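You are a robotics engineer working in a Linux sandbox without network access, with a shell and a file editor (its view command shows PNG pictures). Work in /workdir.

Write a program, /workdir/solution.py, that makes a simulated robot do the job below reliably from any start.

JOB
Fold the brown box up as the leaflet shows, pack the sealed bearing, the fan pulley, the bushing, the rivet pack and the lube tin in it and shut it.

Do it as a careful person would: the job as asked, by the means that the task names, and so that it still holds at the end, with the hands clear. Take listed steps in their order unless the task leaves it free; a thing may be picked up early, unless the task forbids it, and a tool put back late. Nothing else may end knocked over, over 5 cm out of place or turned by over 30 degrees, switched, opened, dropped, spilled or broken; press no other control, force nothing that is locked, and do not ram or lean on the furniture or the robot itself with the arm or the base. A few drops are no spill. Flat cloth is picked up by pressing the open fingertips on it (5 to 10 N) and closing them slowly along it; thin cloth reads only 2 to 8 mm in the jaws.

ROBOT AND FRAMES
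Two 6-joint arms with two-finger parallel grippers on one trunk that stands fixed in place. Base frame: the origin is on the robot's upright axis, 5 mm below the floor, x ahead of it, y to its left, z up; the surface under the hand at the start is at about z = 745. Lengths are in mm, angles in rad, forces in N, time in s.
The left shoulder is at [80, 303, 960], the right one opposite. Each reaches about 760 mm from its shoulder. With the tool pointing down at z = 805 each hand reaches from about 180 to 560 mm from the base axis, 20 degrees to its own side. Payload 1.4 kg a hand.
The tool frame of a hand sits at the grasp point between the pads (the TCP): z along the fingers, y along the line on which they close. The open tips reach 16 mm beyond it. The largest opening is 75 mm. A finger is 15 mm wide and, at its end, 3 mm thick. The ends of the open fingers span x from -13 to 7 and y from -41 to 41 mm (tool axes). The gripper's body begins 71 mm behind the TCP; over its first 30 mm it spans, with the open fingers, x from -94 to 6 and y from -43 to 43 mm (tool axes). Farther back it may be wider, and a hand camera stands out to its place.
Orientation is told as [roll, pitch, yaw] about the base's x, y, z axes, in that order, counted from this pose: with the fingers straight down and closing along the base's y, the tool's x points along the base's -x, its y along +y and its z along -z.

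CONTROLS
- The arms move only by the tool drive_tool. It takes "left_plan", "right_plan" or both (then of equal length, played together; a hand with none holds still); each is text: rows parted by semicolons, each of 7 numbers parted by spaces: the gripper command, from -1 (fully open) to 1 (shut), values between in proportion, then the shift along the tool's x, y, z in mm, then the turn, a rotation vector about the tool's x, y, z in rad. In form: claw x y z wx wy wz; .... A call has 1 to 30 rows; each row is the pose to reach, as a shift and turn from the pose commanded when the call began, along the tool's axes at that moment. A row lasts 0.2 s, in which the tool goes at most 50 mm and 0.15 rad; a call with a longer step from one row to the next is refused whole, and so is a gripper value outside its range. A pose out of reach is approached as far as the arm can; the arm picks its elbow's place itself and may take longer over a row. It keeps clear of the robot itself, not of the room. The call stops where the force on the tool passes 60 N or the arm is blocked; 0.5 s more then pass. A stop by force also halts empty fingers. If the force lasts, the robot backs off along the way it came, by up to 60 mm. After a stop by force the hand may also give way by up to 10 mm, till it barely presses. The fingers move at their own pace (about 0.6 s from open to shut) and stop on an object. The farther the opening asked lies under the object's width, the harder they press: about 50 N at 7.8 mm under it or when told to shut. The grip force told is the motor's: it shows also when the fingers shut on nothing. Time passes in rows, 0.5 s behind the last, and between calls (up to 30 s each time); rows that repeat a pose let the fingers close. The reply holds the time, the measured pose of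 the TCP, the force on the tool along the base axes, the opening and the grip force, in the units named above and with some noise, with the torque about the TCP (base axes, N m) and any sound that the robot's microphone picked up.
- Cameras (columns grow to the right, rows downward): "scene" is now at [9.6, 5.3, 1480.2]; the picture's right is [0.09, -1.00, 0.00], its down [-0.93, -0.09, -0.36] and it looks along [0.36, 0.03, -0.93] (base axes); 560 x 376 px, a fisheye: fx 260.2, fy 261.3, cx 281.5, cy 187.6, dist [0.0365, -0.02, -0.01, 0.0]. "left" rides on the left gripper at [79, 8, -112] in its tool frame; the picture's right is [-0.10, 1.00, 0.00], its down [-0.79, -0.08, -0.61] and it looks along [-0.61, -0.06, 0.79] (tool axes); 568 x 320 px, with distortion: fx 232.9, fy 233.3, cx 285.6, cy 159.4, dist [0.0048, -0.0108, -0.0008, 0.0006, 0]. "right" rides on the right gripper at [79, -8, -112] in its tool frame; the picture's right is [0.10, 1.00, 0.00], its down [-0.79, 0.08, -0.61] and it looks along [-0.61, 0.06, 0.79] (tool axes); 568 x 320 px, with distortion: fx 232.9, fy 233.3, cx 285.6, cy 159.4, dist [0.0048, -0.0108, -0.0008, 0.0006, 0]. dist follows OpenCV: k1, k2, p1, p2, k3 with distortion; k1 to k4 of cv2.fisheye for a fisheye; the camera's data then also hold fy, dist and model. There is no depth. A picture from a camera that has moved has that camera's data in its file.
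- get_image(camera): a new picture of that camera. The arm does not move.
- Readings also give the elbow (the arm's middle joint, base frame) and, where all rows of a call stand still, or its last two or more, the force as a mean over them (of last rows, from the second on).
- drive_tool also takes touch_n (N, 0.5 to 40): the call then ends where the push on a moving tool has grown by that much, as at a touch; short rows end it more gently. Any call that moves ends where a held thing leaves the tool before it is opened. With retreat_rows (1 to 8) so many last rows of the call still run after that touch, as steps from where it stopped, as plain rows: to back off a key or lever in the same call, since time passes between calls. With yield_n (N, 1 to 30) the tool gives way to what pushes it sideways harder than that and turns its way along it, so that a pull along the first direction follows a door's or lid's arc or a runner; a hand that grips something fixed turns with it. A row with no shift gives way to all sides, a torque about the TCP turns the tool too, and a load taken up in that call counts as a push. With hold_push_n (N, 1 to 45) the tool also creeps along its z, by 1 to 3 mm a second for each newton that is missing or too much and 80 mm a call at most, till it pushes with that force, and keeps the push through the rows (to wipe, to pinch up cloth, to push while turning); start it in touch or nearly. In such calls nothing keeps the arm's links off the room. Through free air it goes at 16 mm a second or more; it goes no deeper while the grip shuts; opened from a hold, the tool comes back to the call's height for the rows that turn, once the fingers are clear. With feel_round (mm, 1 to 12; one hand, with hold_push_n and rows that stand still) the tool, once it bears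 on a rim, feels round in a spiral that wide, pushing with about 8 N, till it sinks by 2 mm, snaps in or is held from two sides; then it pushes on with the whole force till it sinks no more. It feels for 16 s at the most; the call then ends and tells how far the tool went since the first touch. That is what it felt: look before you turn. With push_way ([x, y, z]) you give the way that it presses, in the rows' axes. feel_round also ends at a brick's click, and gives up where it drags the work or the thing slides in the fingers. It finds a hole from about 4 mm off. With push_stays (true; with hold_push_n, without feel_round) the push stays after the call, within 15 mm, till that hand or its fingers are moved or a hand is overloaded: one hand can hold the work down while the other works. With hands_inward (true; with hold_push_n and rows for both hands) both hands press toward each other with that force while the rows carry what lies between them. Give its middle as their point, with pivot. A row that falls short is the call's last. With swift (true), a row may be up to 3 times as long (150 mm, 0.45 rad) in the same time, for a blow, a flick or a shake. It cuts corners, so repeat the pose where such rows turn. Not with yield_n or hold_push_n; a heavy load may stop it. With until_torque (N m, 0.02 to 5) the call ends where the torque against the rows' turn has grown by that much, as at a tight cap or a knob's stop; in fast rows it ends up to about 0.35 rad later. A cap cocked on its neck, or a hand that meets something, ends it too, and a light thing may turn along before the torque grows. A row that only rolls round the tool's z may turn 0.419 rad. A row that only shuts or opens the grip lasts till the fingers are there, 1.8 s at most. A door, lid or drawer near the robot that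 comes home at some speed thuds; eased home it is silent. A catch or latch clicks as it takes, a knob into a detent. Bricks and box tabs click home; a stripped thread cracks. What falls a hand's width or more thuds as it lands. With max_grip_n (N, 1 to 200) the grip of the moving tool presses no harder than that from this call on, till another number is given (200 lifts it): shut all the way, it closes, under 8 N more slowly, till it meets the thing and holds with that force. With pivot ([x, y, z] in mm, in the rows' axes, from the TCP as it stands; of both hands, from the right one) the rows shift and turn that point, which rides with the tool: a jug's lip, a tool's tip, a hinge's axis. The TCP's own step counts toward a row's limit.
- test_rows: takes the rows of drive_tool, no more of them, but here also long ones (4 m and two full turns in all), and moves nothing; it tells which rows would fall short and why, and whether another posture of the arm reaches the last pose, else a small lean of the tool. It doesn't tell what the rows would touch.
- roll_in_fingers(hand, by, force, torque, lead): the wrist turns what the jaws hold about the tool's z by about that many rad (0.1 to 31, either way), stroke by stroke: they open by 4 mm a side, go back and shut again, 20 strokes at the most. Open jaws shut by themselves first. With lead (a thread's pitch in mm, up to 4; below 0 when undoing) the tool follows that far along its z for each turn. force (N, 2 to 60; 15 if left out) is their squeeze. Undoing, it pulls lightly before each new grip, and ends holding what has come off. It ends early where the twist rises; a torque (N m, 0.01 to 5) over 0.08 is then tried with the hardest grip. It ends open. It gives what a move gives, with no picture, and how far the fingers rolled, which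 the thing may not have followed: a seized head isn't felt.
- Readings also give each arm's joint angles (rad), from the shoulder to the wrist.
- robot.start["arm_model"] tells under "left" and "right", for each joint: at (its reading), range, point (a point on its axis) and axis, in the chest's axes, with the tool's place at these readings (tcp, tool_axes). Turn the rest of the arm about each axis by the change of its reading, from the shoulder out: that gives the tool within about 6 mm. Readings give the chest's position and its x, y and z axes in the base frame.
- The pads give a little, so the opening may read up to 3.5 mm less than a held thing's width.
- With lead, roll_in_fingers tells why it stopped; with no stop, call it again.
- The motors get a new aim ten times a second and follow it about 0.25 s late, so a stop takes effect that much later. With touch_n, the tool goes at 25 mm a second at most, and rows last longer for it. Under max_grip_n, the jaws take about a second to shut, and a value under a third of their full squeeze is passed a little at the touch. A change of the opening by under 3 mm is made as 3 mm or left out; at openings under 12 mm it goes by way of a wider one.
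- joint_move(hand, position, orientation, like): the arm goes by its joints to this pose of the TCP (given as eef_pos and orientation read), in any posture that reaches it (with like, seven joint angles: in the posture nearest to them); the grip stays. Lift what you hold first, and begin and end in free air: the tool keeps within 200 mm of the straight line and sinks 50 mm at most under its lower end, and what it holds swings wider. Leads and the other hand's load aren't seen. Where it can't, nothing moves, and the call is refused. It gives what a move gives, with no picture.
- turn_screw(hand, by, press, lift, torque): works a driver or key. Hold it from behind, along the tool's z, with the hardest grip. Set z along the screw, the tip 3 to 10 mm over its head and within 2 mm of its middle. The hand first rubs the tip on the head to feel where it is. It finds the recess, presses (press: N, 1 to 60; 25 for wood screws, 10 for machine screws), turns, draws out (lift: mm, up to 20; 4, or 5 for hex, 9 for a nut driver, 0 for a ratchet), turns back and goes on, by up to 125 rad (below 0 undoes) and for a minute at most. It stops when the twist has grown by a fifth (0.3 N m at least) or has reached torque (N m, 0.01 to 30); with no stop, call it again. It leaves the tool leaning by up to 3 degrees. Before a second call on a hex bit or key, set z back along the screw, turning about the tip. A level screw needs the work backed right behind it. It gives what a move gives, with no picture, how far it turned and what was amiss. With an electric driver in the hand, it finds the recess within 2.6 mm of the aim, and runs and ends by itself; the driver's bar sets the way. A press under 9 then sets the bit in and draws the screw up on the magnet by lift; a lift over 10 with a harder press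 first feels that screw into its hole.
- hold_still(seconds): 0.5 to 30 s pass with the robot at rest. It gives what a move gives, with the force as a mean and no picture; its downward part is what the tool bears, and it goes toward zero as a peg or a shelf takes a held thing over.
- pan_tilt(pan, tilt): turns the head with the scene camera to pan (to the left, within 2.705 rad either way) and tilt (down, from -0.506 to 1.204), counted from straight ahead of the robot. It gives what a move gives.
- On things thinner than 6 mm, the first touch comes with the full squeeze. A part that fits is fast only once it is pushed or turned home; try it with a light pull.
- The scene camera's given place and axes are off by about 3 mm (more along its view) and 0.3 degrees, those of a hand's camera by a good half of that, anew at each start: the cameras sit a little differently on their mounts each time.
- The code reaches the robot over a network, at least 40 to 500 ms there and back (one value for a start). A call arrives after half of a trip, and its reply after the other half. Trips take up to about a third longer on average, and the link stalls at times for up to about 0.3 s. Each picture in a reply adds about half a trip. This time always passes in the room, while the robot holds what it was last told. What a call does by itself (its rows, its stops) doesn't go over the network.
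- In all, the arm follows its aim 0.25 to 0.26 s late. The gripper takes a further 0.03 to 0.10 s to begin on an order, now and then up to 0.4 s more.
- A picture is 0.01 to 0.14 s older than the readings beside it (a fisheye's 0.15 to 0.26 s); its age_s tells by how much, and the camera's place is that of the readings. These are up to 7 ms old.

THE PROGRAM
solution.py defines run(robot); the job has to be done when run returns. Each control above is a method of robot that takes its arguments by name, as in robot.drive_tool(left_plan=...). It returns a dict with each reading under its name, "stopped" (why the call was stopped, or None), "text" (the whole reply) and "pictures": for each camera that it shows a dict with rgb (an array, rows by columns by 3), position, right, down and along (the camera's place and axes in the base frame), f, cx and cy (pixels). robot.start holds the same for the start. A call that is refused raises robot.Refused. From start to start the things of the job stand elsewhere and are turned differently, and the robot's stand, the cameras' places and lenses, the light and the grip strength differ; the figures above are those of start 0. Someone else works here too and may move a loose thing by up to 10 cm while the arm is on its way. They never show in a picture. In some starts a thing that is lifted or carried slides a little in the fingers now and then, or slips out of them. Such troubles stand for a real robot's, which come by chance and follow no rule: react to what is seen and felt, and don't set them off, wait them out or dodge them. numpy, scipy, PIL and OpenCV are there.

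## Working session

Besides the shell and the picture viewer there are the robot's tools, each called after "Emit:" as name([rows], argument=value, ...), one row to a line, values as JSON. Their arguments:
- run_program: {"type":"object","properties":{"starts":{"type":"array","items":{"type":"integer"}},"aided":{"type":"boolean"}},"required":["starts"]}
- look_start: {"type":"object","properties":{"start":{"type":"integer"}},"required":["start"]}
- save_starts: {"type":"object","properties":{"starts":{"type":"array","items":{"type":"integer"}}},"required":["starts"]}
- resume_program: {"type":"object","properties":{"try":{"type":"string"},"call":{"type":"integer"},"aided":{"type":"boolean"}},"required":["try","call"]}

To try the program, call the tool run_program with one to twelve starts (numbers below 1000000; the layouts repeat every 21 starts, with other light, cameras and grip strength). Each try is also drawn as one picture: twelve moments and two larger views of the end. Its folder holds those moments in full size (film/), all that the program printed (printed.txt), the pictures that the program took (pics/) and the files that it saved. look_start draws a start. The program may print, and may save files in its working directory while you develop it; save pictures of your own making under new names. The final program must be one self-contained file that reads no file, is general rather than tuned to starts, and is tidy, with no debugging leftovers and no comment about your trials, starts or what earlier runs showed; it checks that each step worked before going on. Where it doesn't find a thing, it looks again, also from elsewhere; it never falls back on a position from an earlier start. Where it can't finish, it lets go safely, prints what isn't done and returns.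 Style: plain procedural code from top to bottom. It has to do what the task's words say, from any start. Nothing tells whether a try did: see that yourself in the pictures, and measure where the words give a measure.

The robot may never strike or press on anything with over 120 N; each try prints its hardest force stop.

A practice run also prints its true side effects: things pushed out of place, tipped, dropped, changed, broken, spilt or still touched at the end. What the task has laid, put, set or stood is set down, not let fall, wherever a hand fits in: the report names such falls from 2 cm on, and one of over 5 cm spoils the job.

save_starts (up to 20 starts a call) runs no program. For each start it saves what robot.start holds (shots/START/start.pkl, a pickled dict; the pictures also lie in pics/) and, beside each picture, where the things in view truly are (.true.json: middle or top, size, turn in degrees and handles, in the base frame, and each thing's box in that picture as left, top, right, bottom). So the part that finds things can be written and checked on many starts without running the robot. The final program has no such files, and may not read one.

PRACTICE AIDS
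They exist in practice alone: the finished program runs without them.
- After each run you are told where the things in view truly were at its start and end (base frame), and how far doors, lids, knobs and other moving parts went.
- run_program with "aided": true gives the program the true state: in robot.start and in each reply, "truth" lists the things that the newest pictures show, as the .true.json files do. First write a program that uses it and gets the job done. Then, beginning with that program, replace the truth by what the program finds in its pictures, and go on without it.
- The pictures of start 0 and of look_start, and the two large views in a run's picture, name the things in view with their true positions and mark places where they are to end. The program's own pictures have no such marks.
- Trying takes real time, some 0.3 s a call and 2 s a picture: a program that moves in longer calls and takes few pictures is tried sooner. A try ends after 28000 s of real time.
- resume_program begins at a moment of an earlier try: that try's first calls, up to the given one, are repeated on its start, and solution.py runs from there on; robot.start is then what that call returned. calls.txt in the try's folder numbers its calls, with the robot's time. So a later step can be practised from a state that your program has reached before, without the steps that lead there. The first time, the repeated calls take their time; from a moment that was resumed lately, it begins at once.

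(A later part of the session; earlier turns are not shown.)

```bash
cd /workdir && sed -n '/^def pose_distance/,$p' src/i_work.py; sleep 45; cat /tmp/t45.txt
```

```text
def pose_distance(start, end):
    return norm(pose_change(start, end) * [1, 0.7, 170])


def card_on_way(poses, count):
    """Points of the card at so many stages of a slide to each of these poses."""
    stages = world.x[POSE] + np.linspace(0, pose_change(world.x[POSE], poses), count)
    origin, R = box_pose()
    points = (card_points(world.x, SLAB_POINTS[::4], SLAB_PANEL[::4]) - origin) @ R
    return points @ turn(EZ, -stages[..., 2]) + (stages * [1, 1, 0] + origin * EZ)[..., None, :]


def slide_effort():
    """What a slide costs; it is more trouble with a flat or a laden box."""
    return 3 if not upright_walls() else 1 if world.packed else 0.3


def reachable_poses(pull):
    """The present pose and those that the box can be slid to, each with a cost that pulls toward the work pose."""
    poses = world.work_pose + vec(*product(range(-150, 121, 25), range(-320, 321, 40), np.arange(-50, 51, 10) * DEG))
    points = card_on_way(poses, 4)
    room = distance(points, fixed_blocks()).min(-1)
    overhang = (off_table(points[-1]) * (points[-1, ..., 2] < table_height() + 6)).max(-1)
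    steady = np.maximum(off_table(points[-1].mean(-2)), off_table(poses) + 30) < -70
    usable = (room.min(0) > np.minimum(room[0], 20) - 2) & (room[-1] > 20) & steady
    in_way = sum((norm(points[1:, usable] - world.parts[name].centre).min((0, 2)) < 52)
                 * (20 if name in world.unmovable else 0.1) for name in loose_parts())
    efforts = slide_effort() + np.maximum(overhang[usable] - 30, 0) / 150
    poses = np.vstack([world.x[POSE], poses[usable]])
    return poses, pull * pose_distance(poses, world.work_pose) / 200 + np.r_[0, in_way + efforts]


def best_pose(tasks, rating_here, pull):
    """Where the box had best be for one hand's task or for both hands' tasks."""
    poses, costs = reachable_poses(pull)
    shapes = [(*stack([keys(*option) for option in options])[:2], vec(*[cost(*option) for option in options]))
              for options, keys, cost in tasks]

    def in_reach(pose, arm, p, R, option_costs):
        change, origin = pose_change(poses[0], pose), box_pose()[0]
        turning = turn(EZ, change[2])
        ease = joint_ease(arm, true_joints_for(arm, (p - origin) @ turning.T + origin + change * [1, 1, 0],
                                               turning @ R))
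        return ((2 + np.minimum(ease, 1) - option_costs) * (ease > 0)).max()

    hopes, best, best_value, trials = GOOD_RATING - costs, poses[0], -9, 0
    while trials < 30 and hopes.max() > best_value + 0.02:
        k = hopes.argmax()
        reach = vec(*[[in_reach(poses[k], arm, *shape) for arm in world.arms] for shape in shapes])
        bound = np.minimum(reach[0], reach[1:, ::-1].min(0, initial=3)).max()
        if bound > 0 and bound - costs[k] < hopes[k] - 0.01:
            hopes[k] = bound - costs[k]
            continue
        if bound > 0:
            move_box(poses[k])
            rating, trials = min(rating_here(), GOOD_RATING), trials + 1
            move_box(poses[0])
            if rating > 0 and rating - costs[k] > best_value \
                    and (k == 0 or ranked(*slide_task(poses[k]), touched=card_blocks(FRONT))):
                best, best_value = poses[k], rating - costs[k]
            hopes = np.minimum(hopes, max(rating, 1.5) + pose_distance(poses, poses[k]) / 60 - costs)
        hopes[k] = -np.inf
    return best


def upright_walls():
    return [name for name in WALLS if angle_of(name) > 70 * DEG]


def slide_point(pose, option, share, held=True):
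    """The jaws hold a wall, or press on the floor beside it, and have gone this share of the way to a pose."""
    wall, by_wall, lean, *posture = option
    origin, change, angle = box_pose()[0], pose_change(world.x[POSE], pose), angle_of(wall) + lean
    if by_wall:
        p, R, gap, force = crease_point(wall, posture, 0, polar(26, angle), angle - 88 * DEG,
                                        0.0 if held else 26.0 if world.packed else 50.0)
    else:
        p, R, gap, force = crease_point(wall, posture, 0, (-100, CARD / 2), 0.0, 75.0, (0, -12 * held))
    turning = turn(EZ, share * change[2])
    return origin + share * change * [1, 1, 0] + turning @ (p - origin), turning @ R, gap, force


def slide_task(pose):
    def keys(*option):
        return [shifted(slide_point(pose, option, 0, False), 55 * EZ)] \
            + [slide_point(pose, option, share) for share in (0, 0.5, 1)]

    def cost(wall, by_wall, lean, *posture):
        loosens_tabs = world.locked and wall == "front wall"
        return crease_cost(*posture) + (lean + loosens_tabs if by_wall else 1.3)

    holds = [(wall, 1, 0) for wall in upright_walls()] + [(wall, 0, 0) for wall in WALLS if not world.packed] \
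        + [(wall, 1, 24 * DEG) for wall in upright_walls() if max(map(angle_of, FRONT_EARS)) < 30 * DEG]
    return [(*hold, *posture) for hold in holds for posture in crease_options((-60, -30, 0, 30, 60))], keys, cost


def slide_box(pose):
    """Take the box to this x, y and yaw."""
    def at(share, held=True):
        return slide_point(pose, option, share, held)

    arm, option = choose("slide the box", *slide_task(pose),
                         blocks=part_blocks(*world.packed), touched=card_blocks(FRONT))
    travel(arm, shifted(at(0, False), 55 * EZ))
    look(arm)
    move(arm, shifted(at(0, False), 55 * EZ), at(0, False), step=10, free=True)
    move(arm, at(0), hold=8, max_grip_n=25)
    if option[1] and arm.read_gap < 1:
        raise Failed("the fingers missed the " + option[0])
    move(arm, *map(at, np.linspace(0, 1, 7)[1:]), step=10, hold=2, free=bool(option[1]))
    move(arm, at(1, False), hold=3)
    move_box(world.x[POSE] + pose_change(world.x[POSE], pose))
    move(arm, shifted(arm.aim, 40 * EZ), shifted(arm.aim, 70 * EZ, 75.0), step=12)
    leave(arm)


def place_box(tasks, rating_here, pull=1.0):
    for _ in range(4):
        pose = best_pose(tasks, rating_here, pull)
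        if pose_distance(world.x[POSE], pose) < 8:
            break
        log("slide", pose * [1, 1, 1 / DEG])  # DEV
        if make_room([block(point, (0, 0, 0), pad=15) for point in card_on_way(pose, 4)[1:].reshape(-1, 3)]):
            slide_box(pose)


def plan_work(what, task, helping=None, moving=()):
    """The arm and the options for a task and its helping task, with the parts that hinder them put aside."""
    unhindered, arm, option, _ = plan_hands(task, helping, moving, [])
    plan = plan_hands(task, helping, moving, part_blocks())
    if plan[0] < min(unhindered, GOOD_RATING) - 0.2:
        make_room(swept_blocks(arm, task[1](*option)))
        plan = plan_hands(task, helping, moving, part_blocks())
    if not plan[0]:
        raise Failed("the arms have no room to " + what)
    log("plan", what, plan[1].hand[0], np.round(plan[2], 1).tolist(), np.round(plan[3] or [], 1).tolist(), round(plan[0] - 2, 2))  # DEV
    return plan[1:]


def take_places(what, task, helping=None, moving=()):
    """Place the box for a task, put the helping hand in its place and bring the other to its start."""
    place_box([task, helping] if helping else [task], lambda: plan_hands(task, helping, moving, [])[0])
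    arm, option, help_option = plan_work(what, task, helping, moving)
    if helping:
        first, *others = helping[1](*help_option)
        travel(other(arm), first)
        move(other(arm), *others)
    travel(arm, task[1](*option)[0])
    look(arm)
    return arm, option


def work(arm, points, step=6.0, **options):
    """Follow a path while the holding hand leans against its sideways force."""
    path, holder = through(arm.aim, points, step), other(arm)
    p, R, gap, force = holder.aim
    leaning = [(p, R, gap, np.r_[-0.8 * point[3][:2], force[2:]]) for point in path]
    play_joints([track(arm, path), track(holder, leaning)], **options)
    arm.aim, holder.aim = path[-1], leaning[-1]


def bend(arm, points, stride=5):
    """Work along points a few at a time, and adjust their forces by how far the hand lags or leads."""
    effort = 1.0
    efforts = []  # DEV
    for first in range(0, len(points), stride):
        work(arm, [(p, R, gap, force * np.repeat((effort, 1), 3))
                   for p, R, gap, force in points[first:first + stride]], 9)
        q = true_joints(arm)
        push = joint_loads(arm, q, arm.aim[3])[1]
        behind = push @ (true_joints_for(arm, *arm.aim[:2]) - q) / (push @ (push / STIFFNESS) + 0.02)
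        efforts.append("%.1f %s" % (effort * (1 + behind), trs(world.last)))  # DEV
        effort = np.clip(effort * (1 + 0.7 * behind), 0.4, 1.8)
    log(" | ".join(efforts))  # DEV


def leave(arm):
    """Take both hands away from the box."""
    rest(arm)
    holder = other(arm)
    if not at_rest(holder):
        move(holder, shifted(holder.aim, 0), shifted(holder.aim, 70 * EZ), step=20)
        rest(holder)
    take_stock()
```

```bash
cd /workdir && wc -l src/*.py && cat /tmp/t45.txt | tail -60 && cat src/k_run.py
```

```text
    77 src/a_base.py
   136 src/b_arm.py
   113 src/c_box.py
   171 src/d_room.py
   248 src/e_move.py
   276 src/f_see.py
   243 src/g_find.py
   265 src/g_look.py
   360 src/h_carry.py
   232 src/i_work.py
   631 src/j_fold.py
   124 src/k_run.py
  2876 total
flap 23 was [-3.  0.  3.  8. 36.] new [-15.  -8.  -3.  -0.   1.]
    [('126_235', 672, 60, 61, 46), ('126_247', 1158, 15, 51, 0)]
left side 28 was [-8. -3.  0.  2.  3.] new [-5. -3. -1.  1.  4.]
    []
left wing 28 was [-6. -2.  0.  2. 17.] new [-7. -4.  0.  2.  5.]
    [('126_247', 739, 81, 98, 82)]
right side 32 was [-3. -1.  2.  5. 13.] new [-8. -1.  1.  4. 15.]
    [('125_223', 256, 10, 23, 14), ('126_241', 198, 43, 42, 58)]
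right wing 34 was [-34.  -4.   0.   3.  11.] new [-22.  -5.  -2.   4.   8.]
    [('125_223', 708, 0, 10, 8), ('126_235', 612, 69, 80, 69), ('126_247', 923, 12, 2, 8), ('126_247', 964, 37, 13, 15), ('126_247', 1017, 56, 22, 41)]

real	1m20.069s
user	2m25.182s
sys	0m2.373s
# ---------------------------------------------------------------- the job

def let_go():
    """Set down what a hand still holds, and take both hands out of the way."""
    for arm in sorted(world.arms, key=lambda arm: arm.read_gap):
        if not at_rest(arm):
            arm.aim, held, arm.load = here(arm), arm.load and arm.read_gap > 20, None
            if held:
                move(arm, shifted(arm.aim, (table_height() + 20 - arm.aim[0][2]) * EZ), step=5)
            grip(arm, min(arm.read_gap + 16, 75) if held else 75, 20)
            backs = [shifted(arm.aim, 45 * EZ - length * arm.aim[1][:, 2]) for length in (20, 60, 0)]
            backs = [point for point in backs if joint_margin(arm, true_joints_for(arm, *point[:2])) > 0]
            if backs and arm.aim[0][2] < table_height() + 150:
                move(arm, backs[0])
    doubt_all()
    for arm in sorted(world.arms, key=lambda arm: -arm.read_p[2]):
        rest(arm)


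def achieve(what, done, action, tries=6):
    """Repeat an action till it is seen to have worked."""
    for _ in range(tries):
        if done():
            return
        checkpoint(what)  # DEV
        try:
            action()
        except (Failed, world.robot.Refused) as trouble:
            print("%s: %s" % (what, trouble))
            log("TROUBLE", trouble)  # DEV
            let_go()
            take_stock()
    if not done():
        raise Failed("could not " + what)


def fold(name, least, action, tries=6):
    achieve("fold the " + name, lambda: angle_of(name) > least * DEG, action, tries)


def fold_tray():
    world.work_pose[0] = 410
    sides = sorted(WALLS[:2], key=lambda name: -plan_hands(pinch_task(name, 48, 31 * DEG), None, (), [])[0])
    for name in 2 * sides:
        fold(name, 72, lambda: fold_panel(name, 142 * DEG), 16)
    for name in FRONT_EARS:
        fold(name, 70, lambda: fold_ear(name, 147 * DEG))
    for name in ("left back ear", "right back ear"):
        fold(name, 76, lambda: fold_ear(name, (110 if angle_of(name) < 40 * DEG else 162) * DEG))


def fold_front():
    world.work_pose[0] = 435
    fold("front wall", 30, lambda: raise_front() if angle_of(*FRONT) > 10 * DEG else lift_inner_wall(), 20)
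    achieve("lock the inner wall", lambda: world.locked and angle_of("front wall") > 75 * DEG, roll_hem, 9)


def fold_lid():
    for name in ("left wing", "right wing"):
        fold(name, 88, lambda: fold_panel(name, 165 * DEG), 16)
    fold("flap", 48, lambda: fold_panel("flap", 107 * DEG), 16)
    achieve("raise the back wall", lambda: angle_of("back wall", "lid") > 42 * DEG,
            lambda: raise_back() if lid_ridge(*lid_angles())[1] > 28 else lift_lid(), 10)


def pack(name):
    """Take a part one move toward its place in the box, which is slid aside if it stands in the way."""
    if not plan_packing(world.parts[name])[1]:
        middle = [(box_point(0, 0, CARD / 2), heading, 0) for heading in HEADINGS]
        place_box([grasp_task(middle, 15 * DEG, 60)], lambda: GOOD_RATING * bool(plan_packing(world.parts[name])[1]))
    action, plan = plan_packing(world.parts[name])
    if not plan:
        raise Failed("no hand gets at the " + name)
    log("pack", name, plan[0].hand[0], *[vec(*o) for o in plan[1:3]]) if action is transfer else log("drag", name, plan[0].hand[0], vec(*plan[1]))  # DEV
    action(world.parts[name], *plan)
    take_stock(check_contents=True)


def pack_in_turn(names):
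    for name in names:
        achieve("pack the " + name, lambda: name in world.packed, lambda: pack(name), 14)


def pack_parts():
    world.work_pose += vec(-10, -20 * world.front_arm.side, 20 * DEG * world.front_arm.side)
    place_for_shutting(3)
    world.tray_ready = True
    farthest_first = sorted(PARTS, key=lambda name: -norm(world.parts[name].centre - world.front_arm.shoulder))
    pack_in_turn(["bushing"] + 2 * farthest_first)


def clear_and_shut():
    """Shut the lid, after moving a part in that lies where the wings or the flap come down."""
    part = min((world.parts[name] for name in world.packed), key=room_of)
    log("rooms", vec(*[room_of(part) for part in world.parts.values()]), part.name)  # DEV
    plan = room_of(part) < (1 if lid_is_bent() else -4) and plan_transfer(part, spots_in_box(part))
    if plan:
        log("REDO", part.name)  # DEV
        world.packed.remove(part.name)
        transfer(part, *plan)
        take_stock()
    pack_in_turn(PARTS)
    shut_lid()


def shut_box():
    achieve("shut the lid", lambda: angle_of("back wall", "lid") > 176 * DEG, clear_and_shut, 8)


def run(robot):
    begin(robot)
    steps = [("finding the things", survey), ("folding the sides and ears", fold_tray),
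             ("folding the front wall", fold_front), ("folding the back wall and lid", fold_lid),
             ("packing the parts", pack_parts), ("shutting the box", shut_box)]
    try:
        while steps:
            steps[0][1]()
            steps.pop(0)
    except (Failed, robot.Refused) as trouble:
        print("Stopped, %s. Not done: %s." % (trouble, ", ".join(name for name, _ in steps)))
        try:
            let_go()
        except (Failed, robot.Refused) as more:
            print("The hands are not fully clear:", more)
```

```bash
cd /workdir && cat src/h_carry.py
```

```text
# ---------------------------------------------------------------- carrying parts

PAD = vec(-4, 0, 7)             # the middle of what the pads hold of a low part
GRASP_PITCHES = vec(-33, -22, -10, 5, 15, 25, 34, 42) * DEG
HEADINGS = np.arange(0, 360, 15) * DEG
FREE_INSIDE = vec(-83, -64), vec(83, 82)        # what the lid's wings and flap leave free of the box
CORNER_SPOTS = vec((-44, 52), (44, 52), (-44, -34), (44, -34))


def fingertip(y=0.0, pitch=1.0):
    """The lowest point of a finger whose pad is at this y, in the tool frame."""
    return vec(1 + 6 * np.clip(pitch / 0.1, -1, 1), y, 16)


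def base_of(part):
    return part.centre - part.size[2] / 2 * EZ


def grasp_point(option, gap, lift=0.0):
    """The fingertips are just over the ground on either side of a part whose base is at the option's place."""
    *base, heading, pitch = option
    R = hand_axes(blend(EX, EY, heading), pitch)
    return place(base + (1 + lift + R[2] @ (PAD - fingertip(0, pitch))) * EZ, R, PAD, gap)


def grasp_task(spots, pitch, gap):
    """Reaching down to one of these (base, heading, cost) spots."""
    costs = {(*base, heading, pitch): cost + abs(pitch - 0.3) / 2 for base, heading, cost in spots}
    return list(costs), lambda *option: [grasp_point(option, gap, lift) for lift in (65, 0)], \
        lambda *option: costs[option]


def pick_spots(part):
    headings = part.yaw + vec(90, 270) * DEG if part.size[0] > part.size[1] else HEADINGS
    return [(base_of(part), heading, 0.6 * sum(np.cos(heading - miss) > 0.9 for miss in world.misses[part.name]))
            for heading in headings]


def pick_gap(part):
    return min(part.size[1] + (12 if in_box(part.centre) else 32), 75.0)


def in_box(point):
    origin, R = box_pose()
    return (np.abs((point - origin) @ R)[:2] < (100, 90)).all()


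def low_route(arm, part, corners):
    """A carried part's path by these points, no higher than it has to be, and the height of that."""
    knots = np.array([true_joints_for(arm, *point[:2]) for point in corners])
    blocks, lifts = everything_but(arm, part.name), vec(20, 42, 68, 100, 150, 200, 260)
    if joint_margin(arm, knots).min() < 0.04 or any(clearance(arm, knots[1:-1], part.size[1], BODY_BLOCKS) < 6):
        return np.inf, None
    p, R = true_chain(arm, joint_line(knots, 0.05))[:2]
    points = p * [1, 1, 0] + (corners[-1][0][2] + lifts[:, None, None]) * EZ
    q = true_joints_for(arm, points, R)
    underside = (points + R @ PAD - 9 * EZ)[..., None, :] + (part.size[0] / 2 + 4) * blend(EX, EY, HEADINGS[::2])
    blocked = (clearance(arm, q, part.size[1], blocks) < 4) | (distance(underside, blocks).min(-1) < 13)
    levels = (blocked * np.arange(1, len(lifts) + 1)[:, None]).max(0)
    levels = (levels * (norm(p - p[:, None]) < 30)).max(1)
    levels = np.minimum(np.maximum.accumulate(levels), np.maximum.accumulate(levels[::-1])[::-1])
    if levels.max() == len(lifts) or joint_margin(arm, q[levels, range(len(p))]).min() < 0:
        return np.inf, None
    path = [(*pose, *corners[-1][2:]) for pose in zip(points[levels, range(len(p))], R)]
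    return lifts[levels.max()], [shifted(corners[0], (path[0][0] - corners[0][0]) * EZ)] + path


def carrying_route(arm, part, pick, put):
    """The straight route, or one that passes between the raised lid and the robot if that is lower."""
    start, goal = grasp_point(pick, 0.0), grasp_point(put, 0.0)
    best, near_side = low_route(arm, part, [start, goal]), world.front_arm.side
    for lane, x, heading in product(([80], [160], [240, 70], [300, 50]), (165, 185), HEADINGS[::2]):
        if best[0] <= 100 or not world.tray_ready:
            break
        corners = [grasp_point((*box_point(near_side * x, y, 40), heading, 0.0), 0.0) for y in lane]
        if all(clearance(arm, true_joints_for(arm, *point[:2]), part.size[1], card_blocks()) > 8 for point in corners):
            best = min(best, low_route(arm, part, [start, *corners, goal]), key=lambda route: route[0])
    return best


def plan_transfer(part, spots):
    """The best arm, pick option and put option for taking a part to one of these spots, or None."""
    plans, blocks = [], part_blocks(part.name) + card_blocks(flat_panels())
    for wall in world.walls:                    # the hands keep within the table's ends, unless a part lies there
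        wall[6] += min(distance(part.centre, [wall]) - 130, 0)
    for pitch in GRASP_PITCHES if spots else ():
        for first, arm, pick in ranked(*grasp_task(pick_spots(part), pitch, pick_gap(part)), blocks=blocks):
            for second, _, put in ranked(*grasp_task(spots, pitch, part.size[1] + 2), [arm], blocks):
                plans.append((min(first, second) + 0.2 * (first + second), arm, pick, put))
    best, best_value = None, -np.inf
    for rating, arm, pick, put in sorted(plans, key=lambda plan: -plan[0]):
        if rating > best_value:
            height, path = carrying_route(arm, part, pick, put)
            if rating - max(height - 70, 0) / 200 > best_value:
                best, best_value = (arm, pick, put, path), rating - max(height - 70, 0) / 200
    return best


def outline_of(part, yaw):
    """Level steps from a part's middle to its rim."""
    rim = blend(EX, EY, np.arange(8) * np.pi / 4)
    return (rim.round() if part.size[0] > part.size[1] else rim) * part.size / 2 @ turn(EZ, -yaw)


def rim_distance(part, heading):
    if part.size[0] == part.size[1]:
        return part.size[0] / 2
    return 0.5 / (np.abs(blend(EX, EY, heading - part.yaw)) / part.size).max()


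def room_inside(points):
    """How far a part's outline keeps within the free space of the box."""
    origin, R = box_pose()
    local = ((points - origin) @ R)[..., :2]
    return np.minimum(local - FREE_INSIDE[0], FREE_INSIDE[1] - local).min((-1, -2))


def room_of(part):
    return room_inside(part.centre + outline_of(part, part.yaw))


def spots_in_box(part):
    """The bushing belongs in the middle and the other parts round it."""
    homes = CORNER_SPOTS.mean(0, keepdims=True) if part.name == "bushing" else CORNER_SPOTS
    others, spots = part_blocks(part.name), []
    for home, offset in product(homes, vec(*product((-6, 0, 6), repeat=2))):
        base = box_point(*(home + offset), CARD / 2)
        outlines = base + 5 * EZ + outline_of(part, HEADINGS + np.pi / 2)
        rooms = np.minimum(room_inside(outlines), distance(outlines, others).min(-1) - 3)
        spots += [(base, heading, norm(offset) / 60 + max(5 - room, 0) / 20)
                  for heading, room in zip(HEADINGS, rooms) if room > 0]
    return spots


def nearest_arm(part):
    return min(world.arms, key=lambda arm: norm(part.centre - arm.shoulder))


def awkwardness(arm, points):
    """How far these points are from the distance at which an arm works best."""
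    return np.abs(norm((points - arm.shoulder)[..., :2]) - 425)


def spots_on_table(part, cost_of, avoid=()):
    """The best free places on the table that the arm nearest to a part gets to."""
    bases = level_grid(vec(450, 0, table_height()), vec(330, 750), 25).reshape(-1, 3)
    awkward = awkwardness(nearest_arm(part), bases)
    cards = [block(point * [1, 1, 0] + table_height() * EZ, (0, 0, 0))
             for point in card_points(world.x, SLAB_POINTS[::4], SLAB_PANEL[::4])]
    room = distance(bases, cards + card_blocks() + part_blocks(part.name) + fixed_blocks() + list(avoid))
    costs = cost_of(bases) + np.maximum(100 - room, 0) / 100 + np.maximum(awkward - 80, 0) / 200
    costs[(room < 55) | (awkward > 200) | (off_table(bases) > -60) | (distance(bases, world.walls) < 90)] = np.inf
    spots = []
    while len(spots) < 400 and np.isfinite(costs.min()):
        spots += [(bases[costs.argmin()], heading, costs.min()) for heading in HEADINGS[::2]]
        costs[norm(bases - spots[-1][0]) < 40] = np.inf
    return [(base, heading, cost - spots[0][2]) for base, heading, cost in spots]


def look_for(arm, part, reach):
    """Find a part anew in a hand's view; returns None if it is not within reach of its place."""
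    found = find_part(take_view(arm), part.name, base_of(part), reach,
                      CARD_COLOUR if in_box(part.centre) else TABLE_COLOUR, places_but(part.name))
    log("see", part.name, "%.2f" % found.score, (found.centre - part.centre)[:2], found.size[1].round(), part_error(found))  # DEV
    return found if found.score > (0.33 if reach < 30 else 0.42) else None


def confirm(arm, part, if_unseen=None):
    """The part as a hand above it sees it, provided that it still lies about where it was."""
    found = look_for(arm, part, 25) or look_for(arm, part, 130) or if_unseen
    if not found:
        world.mistakes.append(world.parts.pop(part.name))
        raise Failed("the %s is not where it was seen" % part.name)
    found.yaw = part.yaw + wrap(2 * (found.yaw - part.yaw)) / 2 * (part.size[0] > part.size[1])
    world.parts[part.name] = found
    if norm(found.centre - part.centre) > 15 or abs(found.yaw - part.yaw) > 20 * DEG:
        raise Failed("the %s has moved" % part.name)
    return found


def touch_down(arm, option, gap, press):
    p, R, _, force = grasp_point(option, gap)
    move(arm, grasp_point(option, gap, 5), step=9, free=not arm.load)
    move(arm, (p, R, gap, force - np.r_[press * EZ, 0, 0, 0]), step=2, hold=1)


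def pick_up(arm, part, pick):
    """Set the fingertips down round a part, centre them by a last look and shut them; returns the opening."""
    gap = pick_gap(part)
    travel(arm, grasp_point(pick, gap, 65))
    yaw, part = part.yaw, confirm(arm, part)
    posture = pick[3] + part.yaw - yaw, pick[4]
    above = grasp_point((*base_of(part), *posture), gap, part.size[2] + 10)
    for _ in range(3):
        move(arm, above, step=10, hold=1, free=True)
        log("above", lag(arm, above))  # DEV
        if norm(lag(arm, above)[:2]) < 5:
            break
    touch_down(arm, (*base_of(part), *posture), gap, 4)
    show(arm, "at", fingertip(0, pick[4]))  # DEV
    seen = SimpleNamespace(**vars(part))
    seen.centre = part.centre + (tool_point(arm, fingertip(0, pick[4])) - base_of(part)) * EZ
    miss = ((look_for(arm, seen, 20) or seen).centre - tool_point(arm, PAD)) * [1, 1, 0]
    log("miss", miss)  # DEV
    if norm(miss) > 6:
        move(arm, shifted(arm.aim, 5 * EZ))
        touch_down(arm, (*base_of(part) + miss, *posture), gap, 4)
    width = min(grip(arm, 0.0, 12 if part.name == "rivet pack" else 30) for _ in range(2))
    log("width", width)  # DEV
    if abs(width + 1 - part.size[1]) > 11:
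        world.misses[part.name].append(pick[3])
        raise Failed("the jaws did not get the %s" % part.name)
    arm.load = world.parts.pop(part.name)
    arm.load.yaw -= posture[0]
    return width


def follow_box(arm, put):
    """Look whether the box has shifted under a hand that has come with a part, and adjust its place for it."""
    (origin, R), yaw = box_pose(), world.x[POSE][2]
    spot = (put[:3] - origin) @ R
    look(arm)
    put = *box_point(*spot), put[3] + world.x[POSE][2] - yaw, put[4]
    move(arm, grasp_point(put, 0.0, 26), step=10)
    return put


def set_down(arm, put):
    """Lower a held part onto its place, anew if it comes down where it would be in the lid's way."""
    outline, aim = outline_of(arm.load, arm.load.yaw + put[3]), vec(*put)
    for again in (False, True, True):
        if again:
            move(arm, shifted(arm.aim, 12 * EZ), grasp_point(aim, 0.0, 16), step=8)
        touch_down(arm, aim, 0.0, 3)
        middle = tool_point(arm, PAD)
        if arm.read_gap < 20 or not in_box(middle) or room_inside(middle + outline) > 1:
            break
        log("AGAIN", room_inside(middle + outline), put[:2] - middle[:2])  # DEV
        aim[:2] += 0.7 * (put[:2] - middle[:2])


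def transfer(part, arm, pick, put, path):
    """Pick a part up and set it down as planned."""
    log("carry", max(p[0][2] for p in path) - table_height())  # DEV
    width = pick_up(arm, part, pick)
    move(arm, shifted(arm.aim, 18 * EZ), *path, step=30)
    if arm.read_gap > 0.7 * width:
        put = follow_box(arm, put) if in_box(vec(*put[:3])) else put
        set_down(arm, put)
    show(arm, "put", fingertip(0, pick[4]))  # DEV
    if arm.read_gap < 0.7 * width:
        raise Failed("the %s slipped from the jaws" % part.name)
    part, arm.load = arm.load, None
    part.centre, part.yaw = np.r_[tool_point(arm, PAD)[:2], put[2] + part.size[2] / 2], part.yaw + put[3]
    world.parts[part.name] = part
    grip(arm, min(arm.read_gap + 9, 75), 20)
    move(arm, shifted(arm.aim, 25 * EZ), shifted(arm.aim, 55 * EZ), shifted(arm.aim, 70 * EZ, 75.0), step=10, hold=1)
    if in_box(part.centre):
        look(arm)
    world.parts[part.name] = look_for(arm, part, 20) or part
    rest(arm)


def hook_point(part, arm, option, share, press):
    """The shut fingertips stand behind a part, or on it, and have drawn it by this share of the option's length."""
    length, heading, tilt, roll, on_top = option
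    R, way = hand_axes(unit(cross(EZ, part.centre - arm.shoulder)), tilt) @ turn(EZ, roll), blend(EX, EY, heading)
    start = part.size[2] * EZ if on_top else 5 * EZ - (rim_distance(part, heading) + 12 + 8 * np.cos(tilt)) * way
    return place(base_of(part) + start + share * length * way, R, vec(0, 0, 16) - np.sign(R[2]) * [6, 3, 0], 0.0,
                 press * (on_top * ((share > 0) * way - 1.7 * EZ) - EZ))


def plan_drag(part):
    """The arm and the option for drawing a part to a handier distance, or None."""
    arm, obstacles = nearest_arm(part), card_blocks() + part_blocks(part.name) + fixed_blocks()
    room = min(part.size[0] / 2 + 10, distance(base_of(part), obstacles) + 5)

    def keys(*option):
        first, last = (hook_point(part, arm, option, share, 3) for share in (0, 1.1))
        return [shifted(first, 55 * EZ), first, *[(first[0] + share * (last[0] - first[0]), *last[1:])
                                                  for share in (0.25, 0.5, 0.75, 1)], shifted(last, 55 * EZ)]

    def cost(length, heading, tilt=0, roll=0, on_top=0):
        gain = awkwardness(arm, part.centre) - awkwardness(arm, part.centre + length * blend(EX, EY, heading))
        return (120 - gain) / 200 + abs(tilt) / 2 + abs(roll) / 8 + 0.6 * on_top

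    options = []
    for length, heading in product((45, 80, 120), HEADINGS):
        way = base_of(part) + np.linspace(15, length - 10, 5)[:, None] * blend(EX, EY, heading)
        if cost(length, heading) < 0.5 and distance(way, obstacles).min() > room \
                and off_table(way[-1]) < -50 and not in_box(part.centre):
            options += product([length], [heading], vec(-20, 10, 30, 42, 50, 57, 64, 70) * DEG,
                               vec(-100, -75, -45, 0, 45, 75, 100) * DEG, (0, 1))
    found = options and ranked(options, keys, cost, [arm], part_blocks(part.name) + card_blocks(pad=8))
    return found[0][1:] if found else None


def drag(part, arm, option):
    """Hook a part that the jaws cannot take, and draw it along as planned."""
    travel(arm, shifted(hook_point(part, arm, option, 0, 0), 55 * EZ))
    part = confirm(arm, part, part)
    above, down, *drawn, eased = (hook_point(part, arm, option, *stage)
                                  for stage in ((0, 0), (0, 5), (0.1, 4), (1, 4), (0.9, 0)))
    move(arm, above, down, step=7, hold=1, max_grip_n=20)
    show(arm, "hook", arm.aim[3][3:])  # DEV
    move(arm, *drawn, eased, shifted(eased, 55 * EZ), step=7)
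    part.centre = part.centre + (option[0] - 12) * blend(EX, EY, option[1])
    rest(arm)


def make_room(needed):
    """Put the loose parts that lie in these blocks aside; returns whether that could be done."""
    x = world.x.copy()
    x[POSE], x[CREASES] = world.work_pose, 0
    work_place = [block(point, (0, 0, 0)) for point in card_points(x, SLAB_POINTS[::4], SLAB_PANEL[::4])] + needed
    for name in loose_parts():
        part = world.parts[name]
        if distance(base_of(part) + 5 * EZ, needed) < part.size[0] / 2:
            plan = plan_transfer(part, spots_on_table(
                part, lambda bases: np.maximum(130 - distance(bases, work_place), 0) / 100
                + norm(bases - part.centre) / 600, needed))
            if not plan:
                world.unmovable.add(name)
                return False
            log("park", name, plan[0].hand[0], vec(*plan[1]), vec(*plan[2]))  # DEV
            transfer(part, *plan)
    return True


def take_stock(check_contents=False):
    """With both arms at rest, see how the box and the parts stand."""
    def sort_out():
        world.packed |= {name for name, part in world.parts.items() if room_of(part) > -8 and world.tray_ready}

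    sort_out()
    view = look()[0]
    for name in sorted(world.packed) if check_contents else ():
        found = max((find_part(view, name, base_of(world.parts[name]), 25, ground, places_but(name))
                     for ground in (CARD_COLOUR, TABLE_COLOUR)), key=lambda match: match.score)
        if found.score > 0.5:
            world.parts[name] = found
        elif found.score < 0.36:
            log("UNPACKED", name)  # DEV
            world.packed.remove(name)
            del world.parts[name]
    note_parts(best_set(scan_table(view, loose_parts())))
    search_parts()
    sort_out()


def plan_packing(part):
    """How to put a part in the box, or else to bring it nearer to that: an action and its plan, which may be None."""
    arm, handy = world.front_arm, box_point(190 * world.front_arm.side, 60, 0)
    limit = min(awkwardness(arm, part.centre) - 20, 110)
    plan = plan_transfer(part, spots_in_box(part)) or plan_transfer(part, spots_on_table(
        part, lambda bases: np.where(awkwardness(arm, bases) < max(limit, 50), norm(bases - handy) / 400, np.inf),
        [block(part.centre, (0, 0, 0), pad=10)]))
    return (transfer, plan) if plan else (drag, plan_drag(part))
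```

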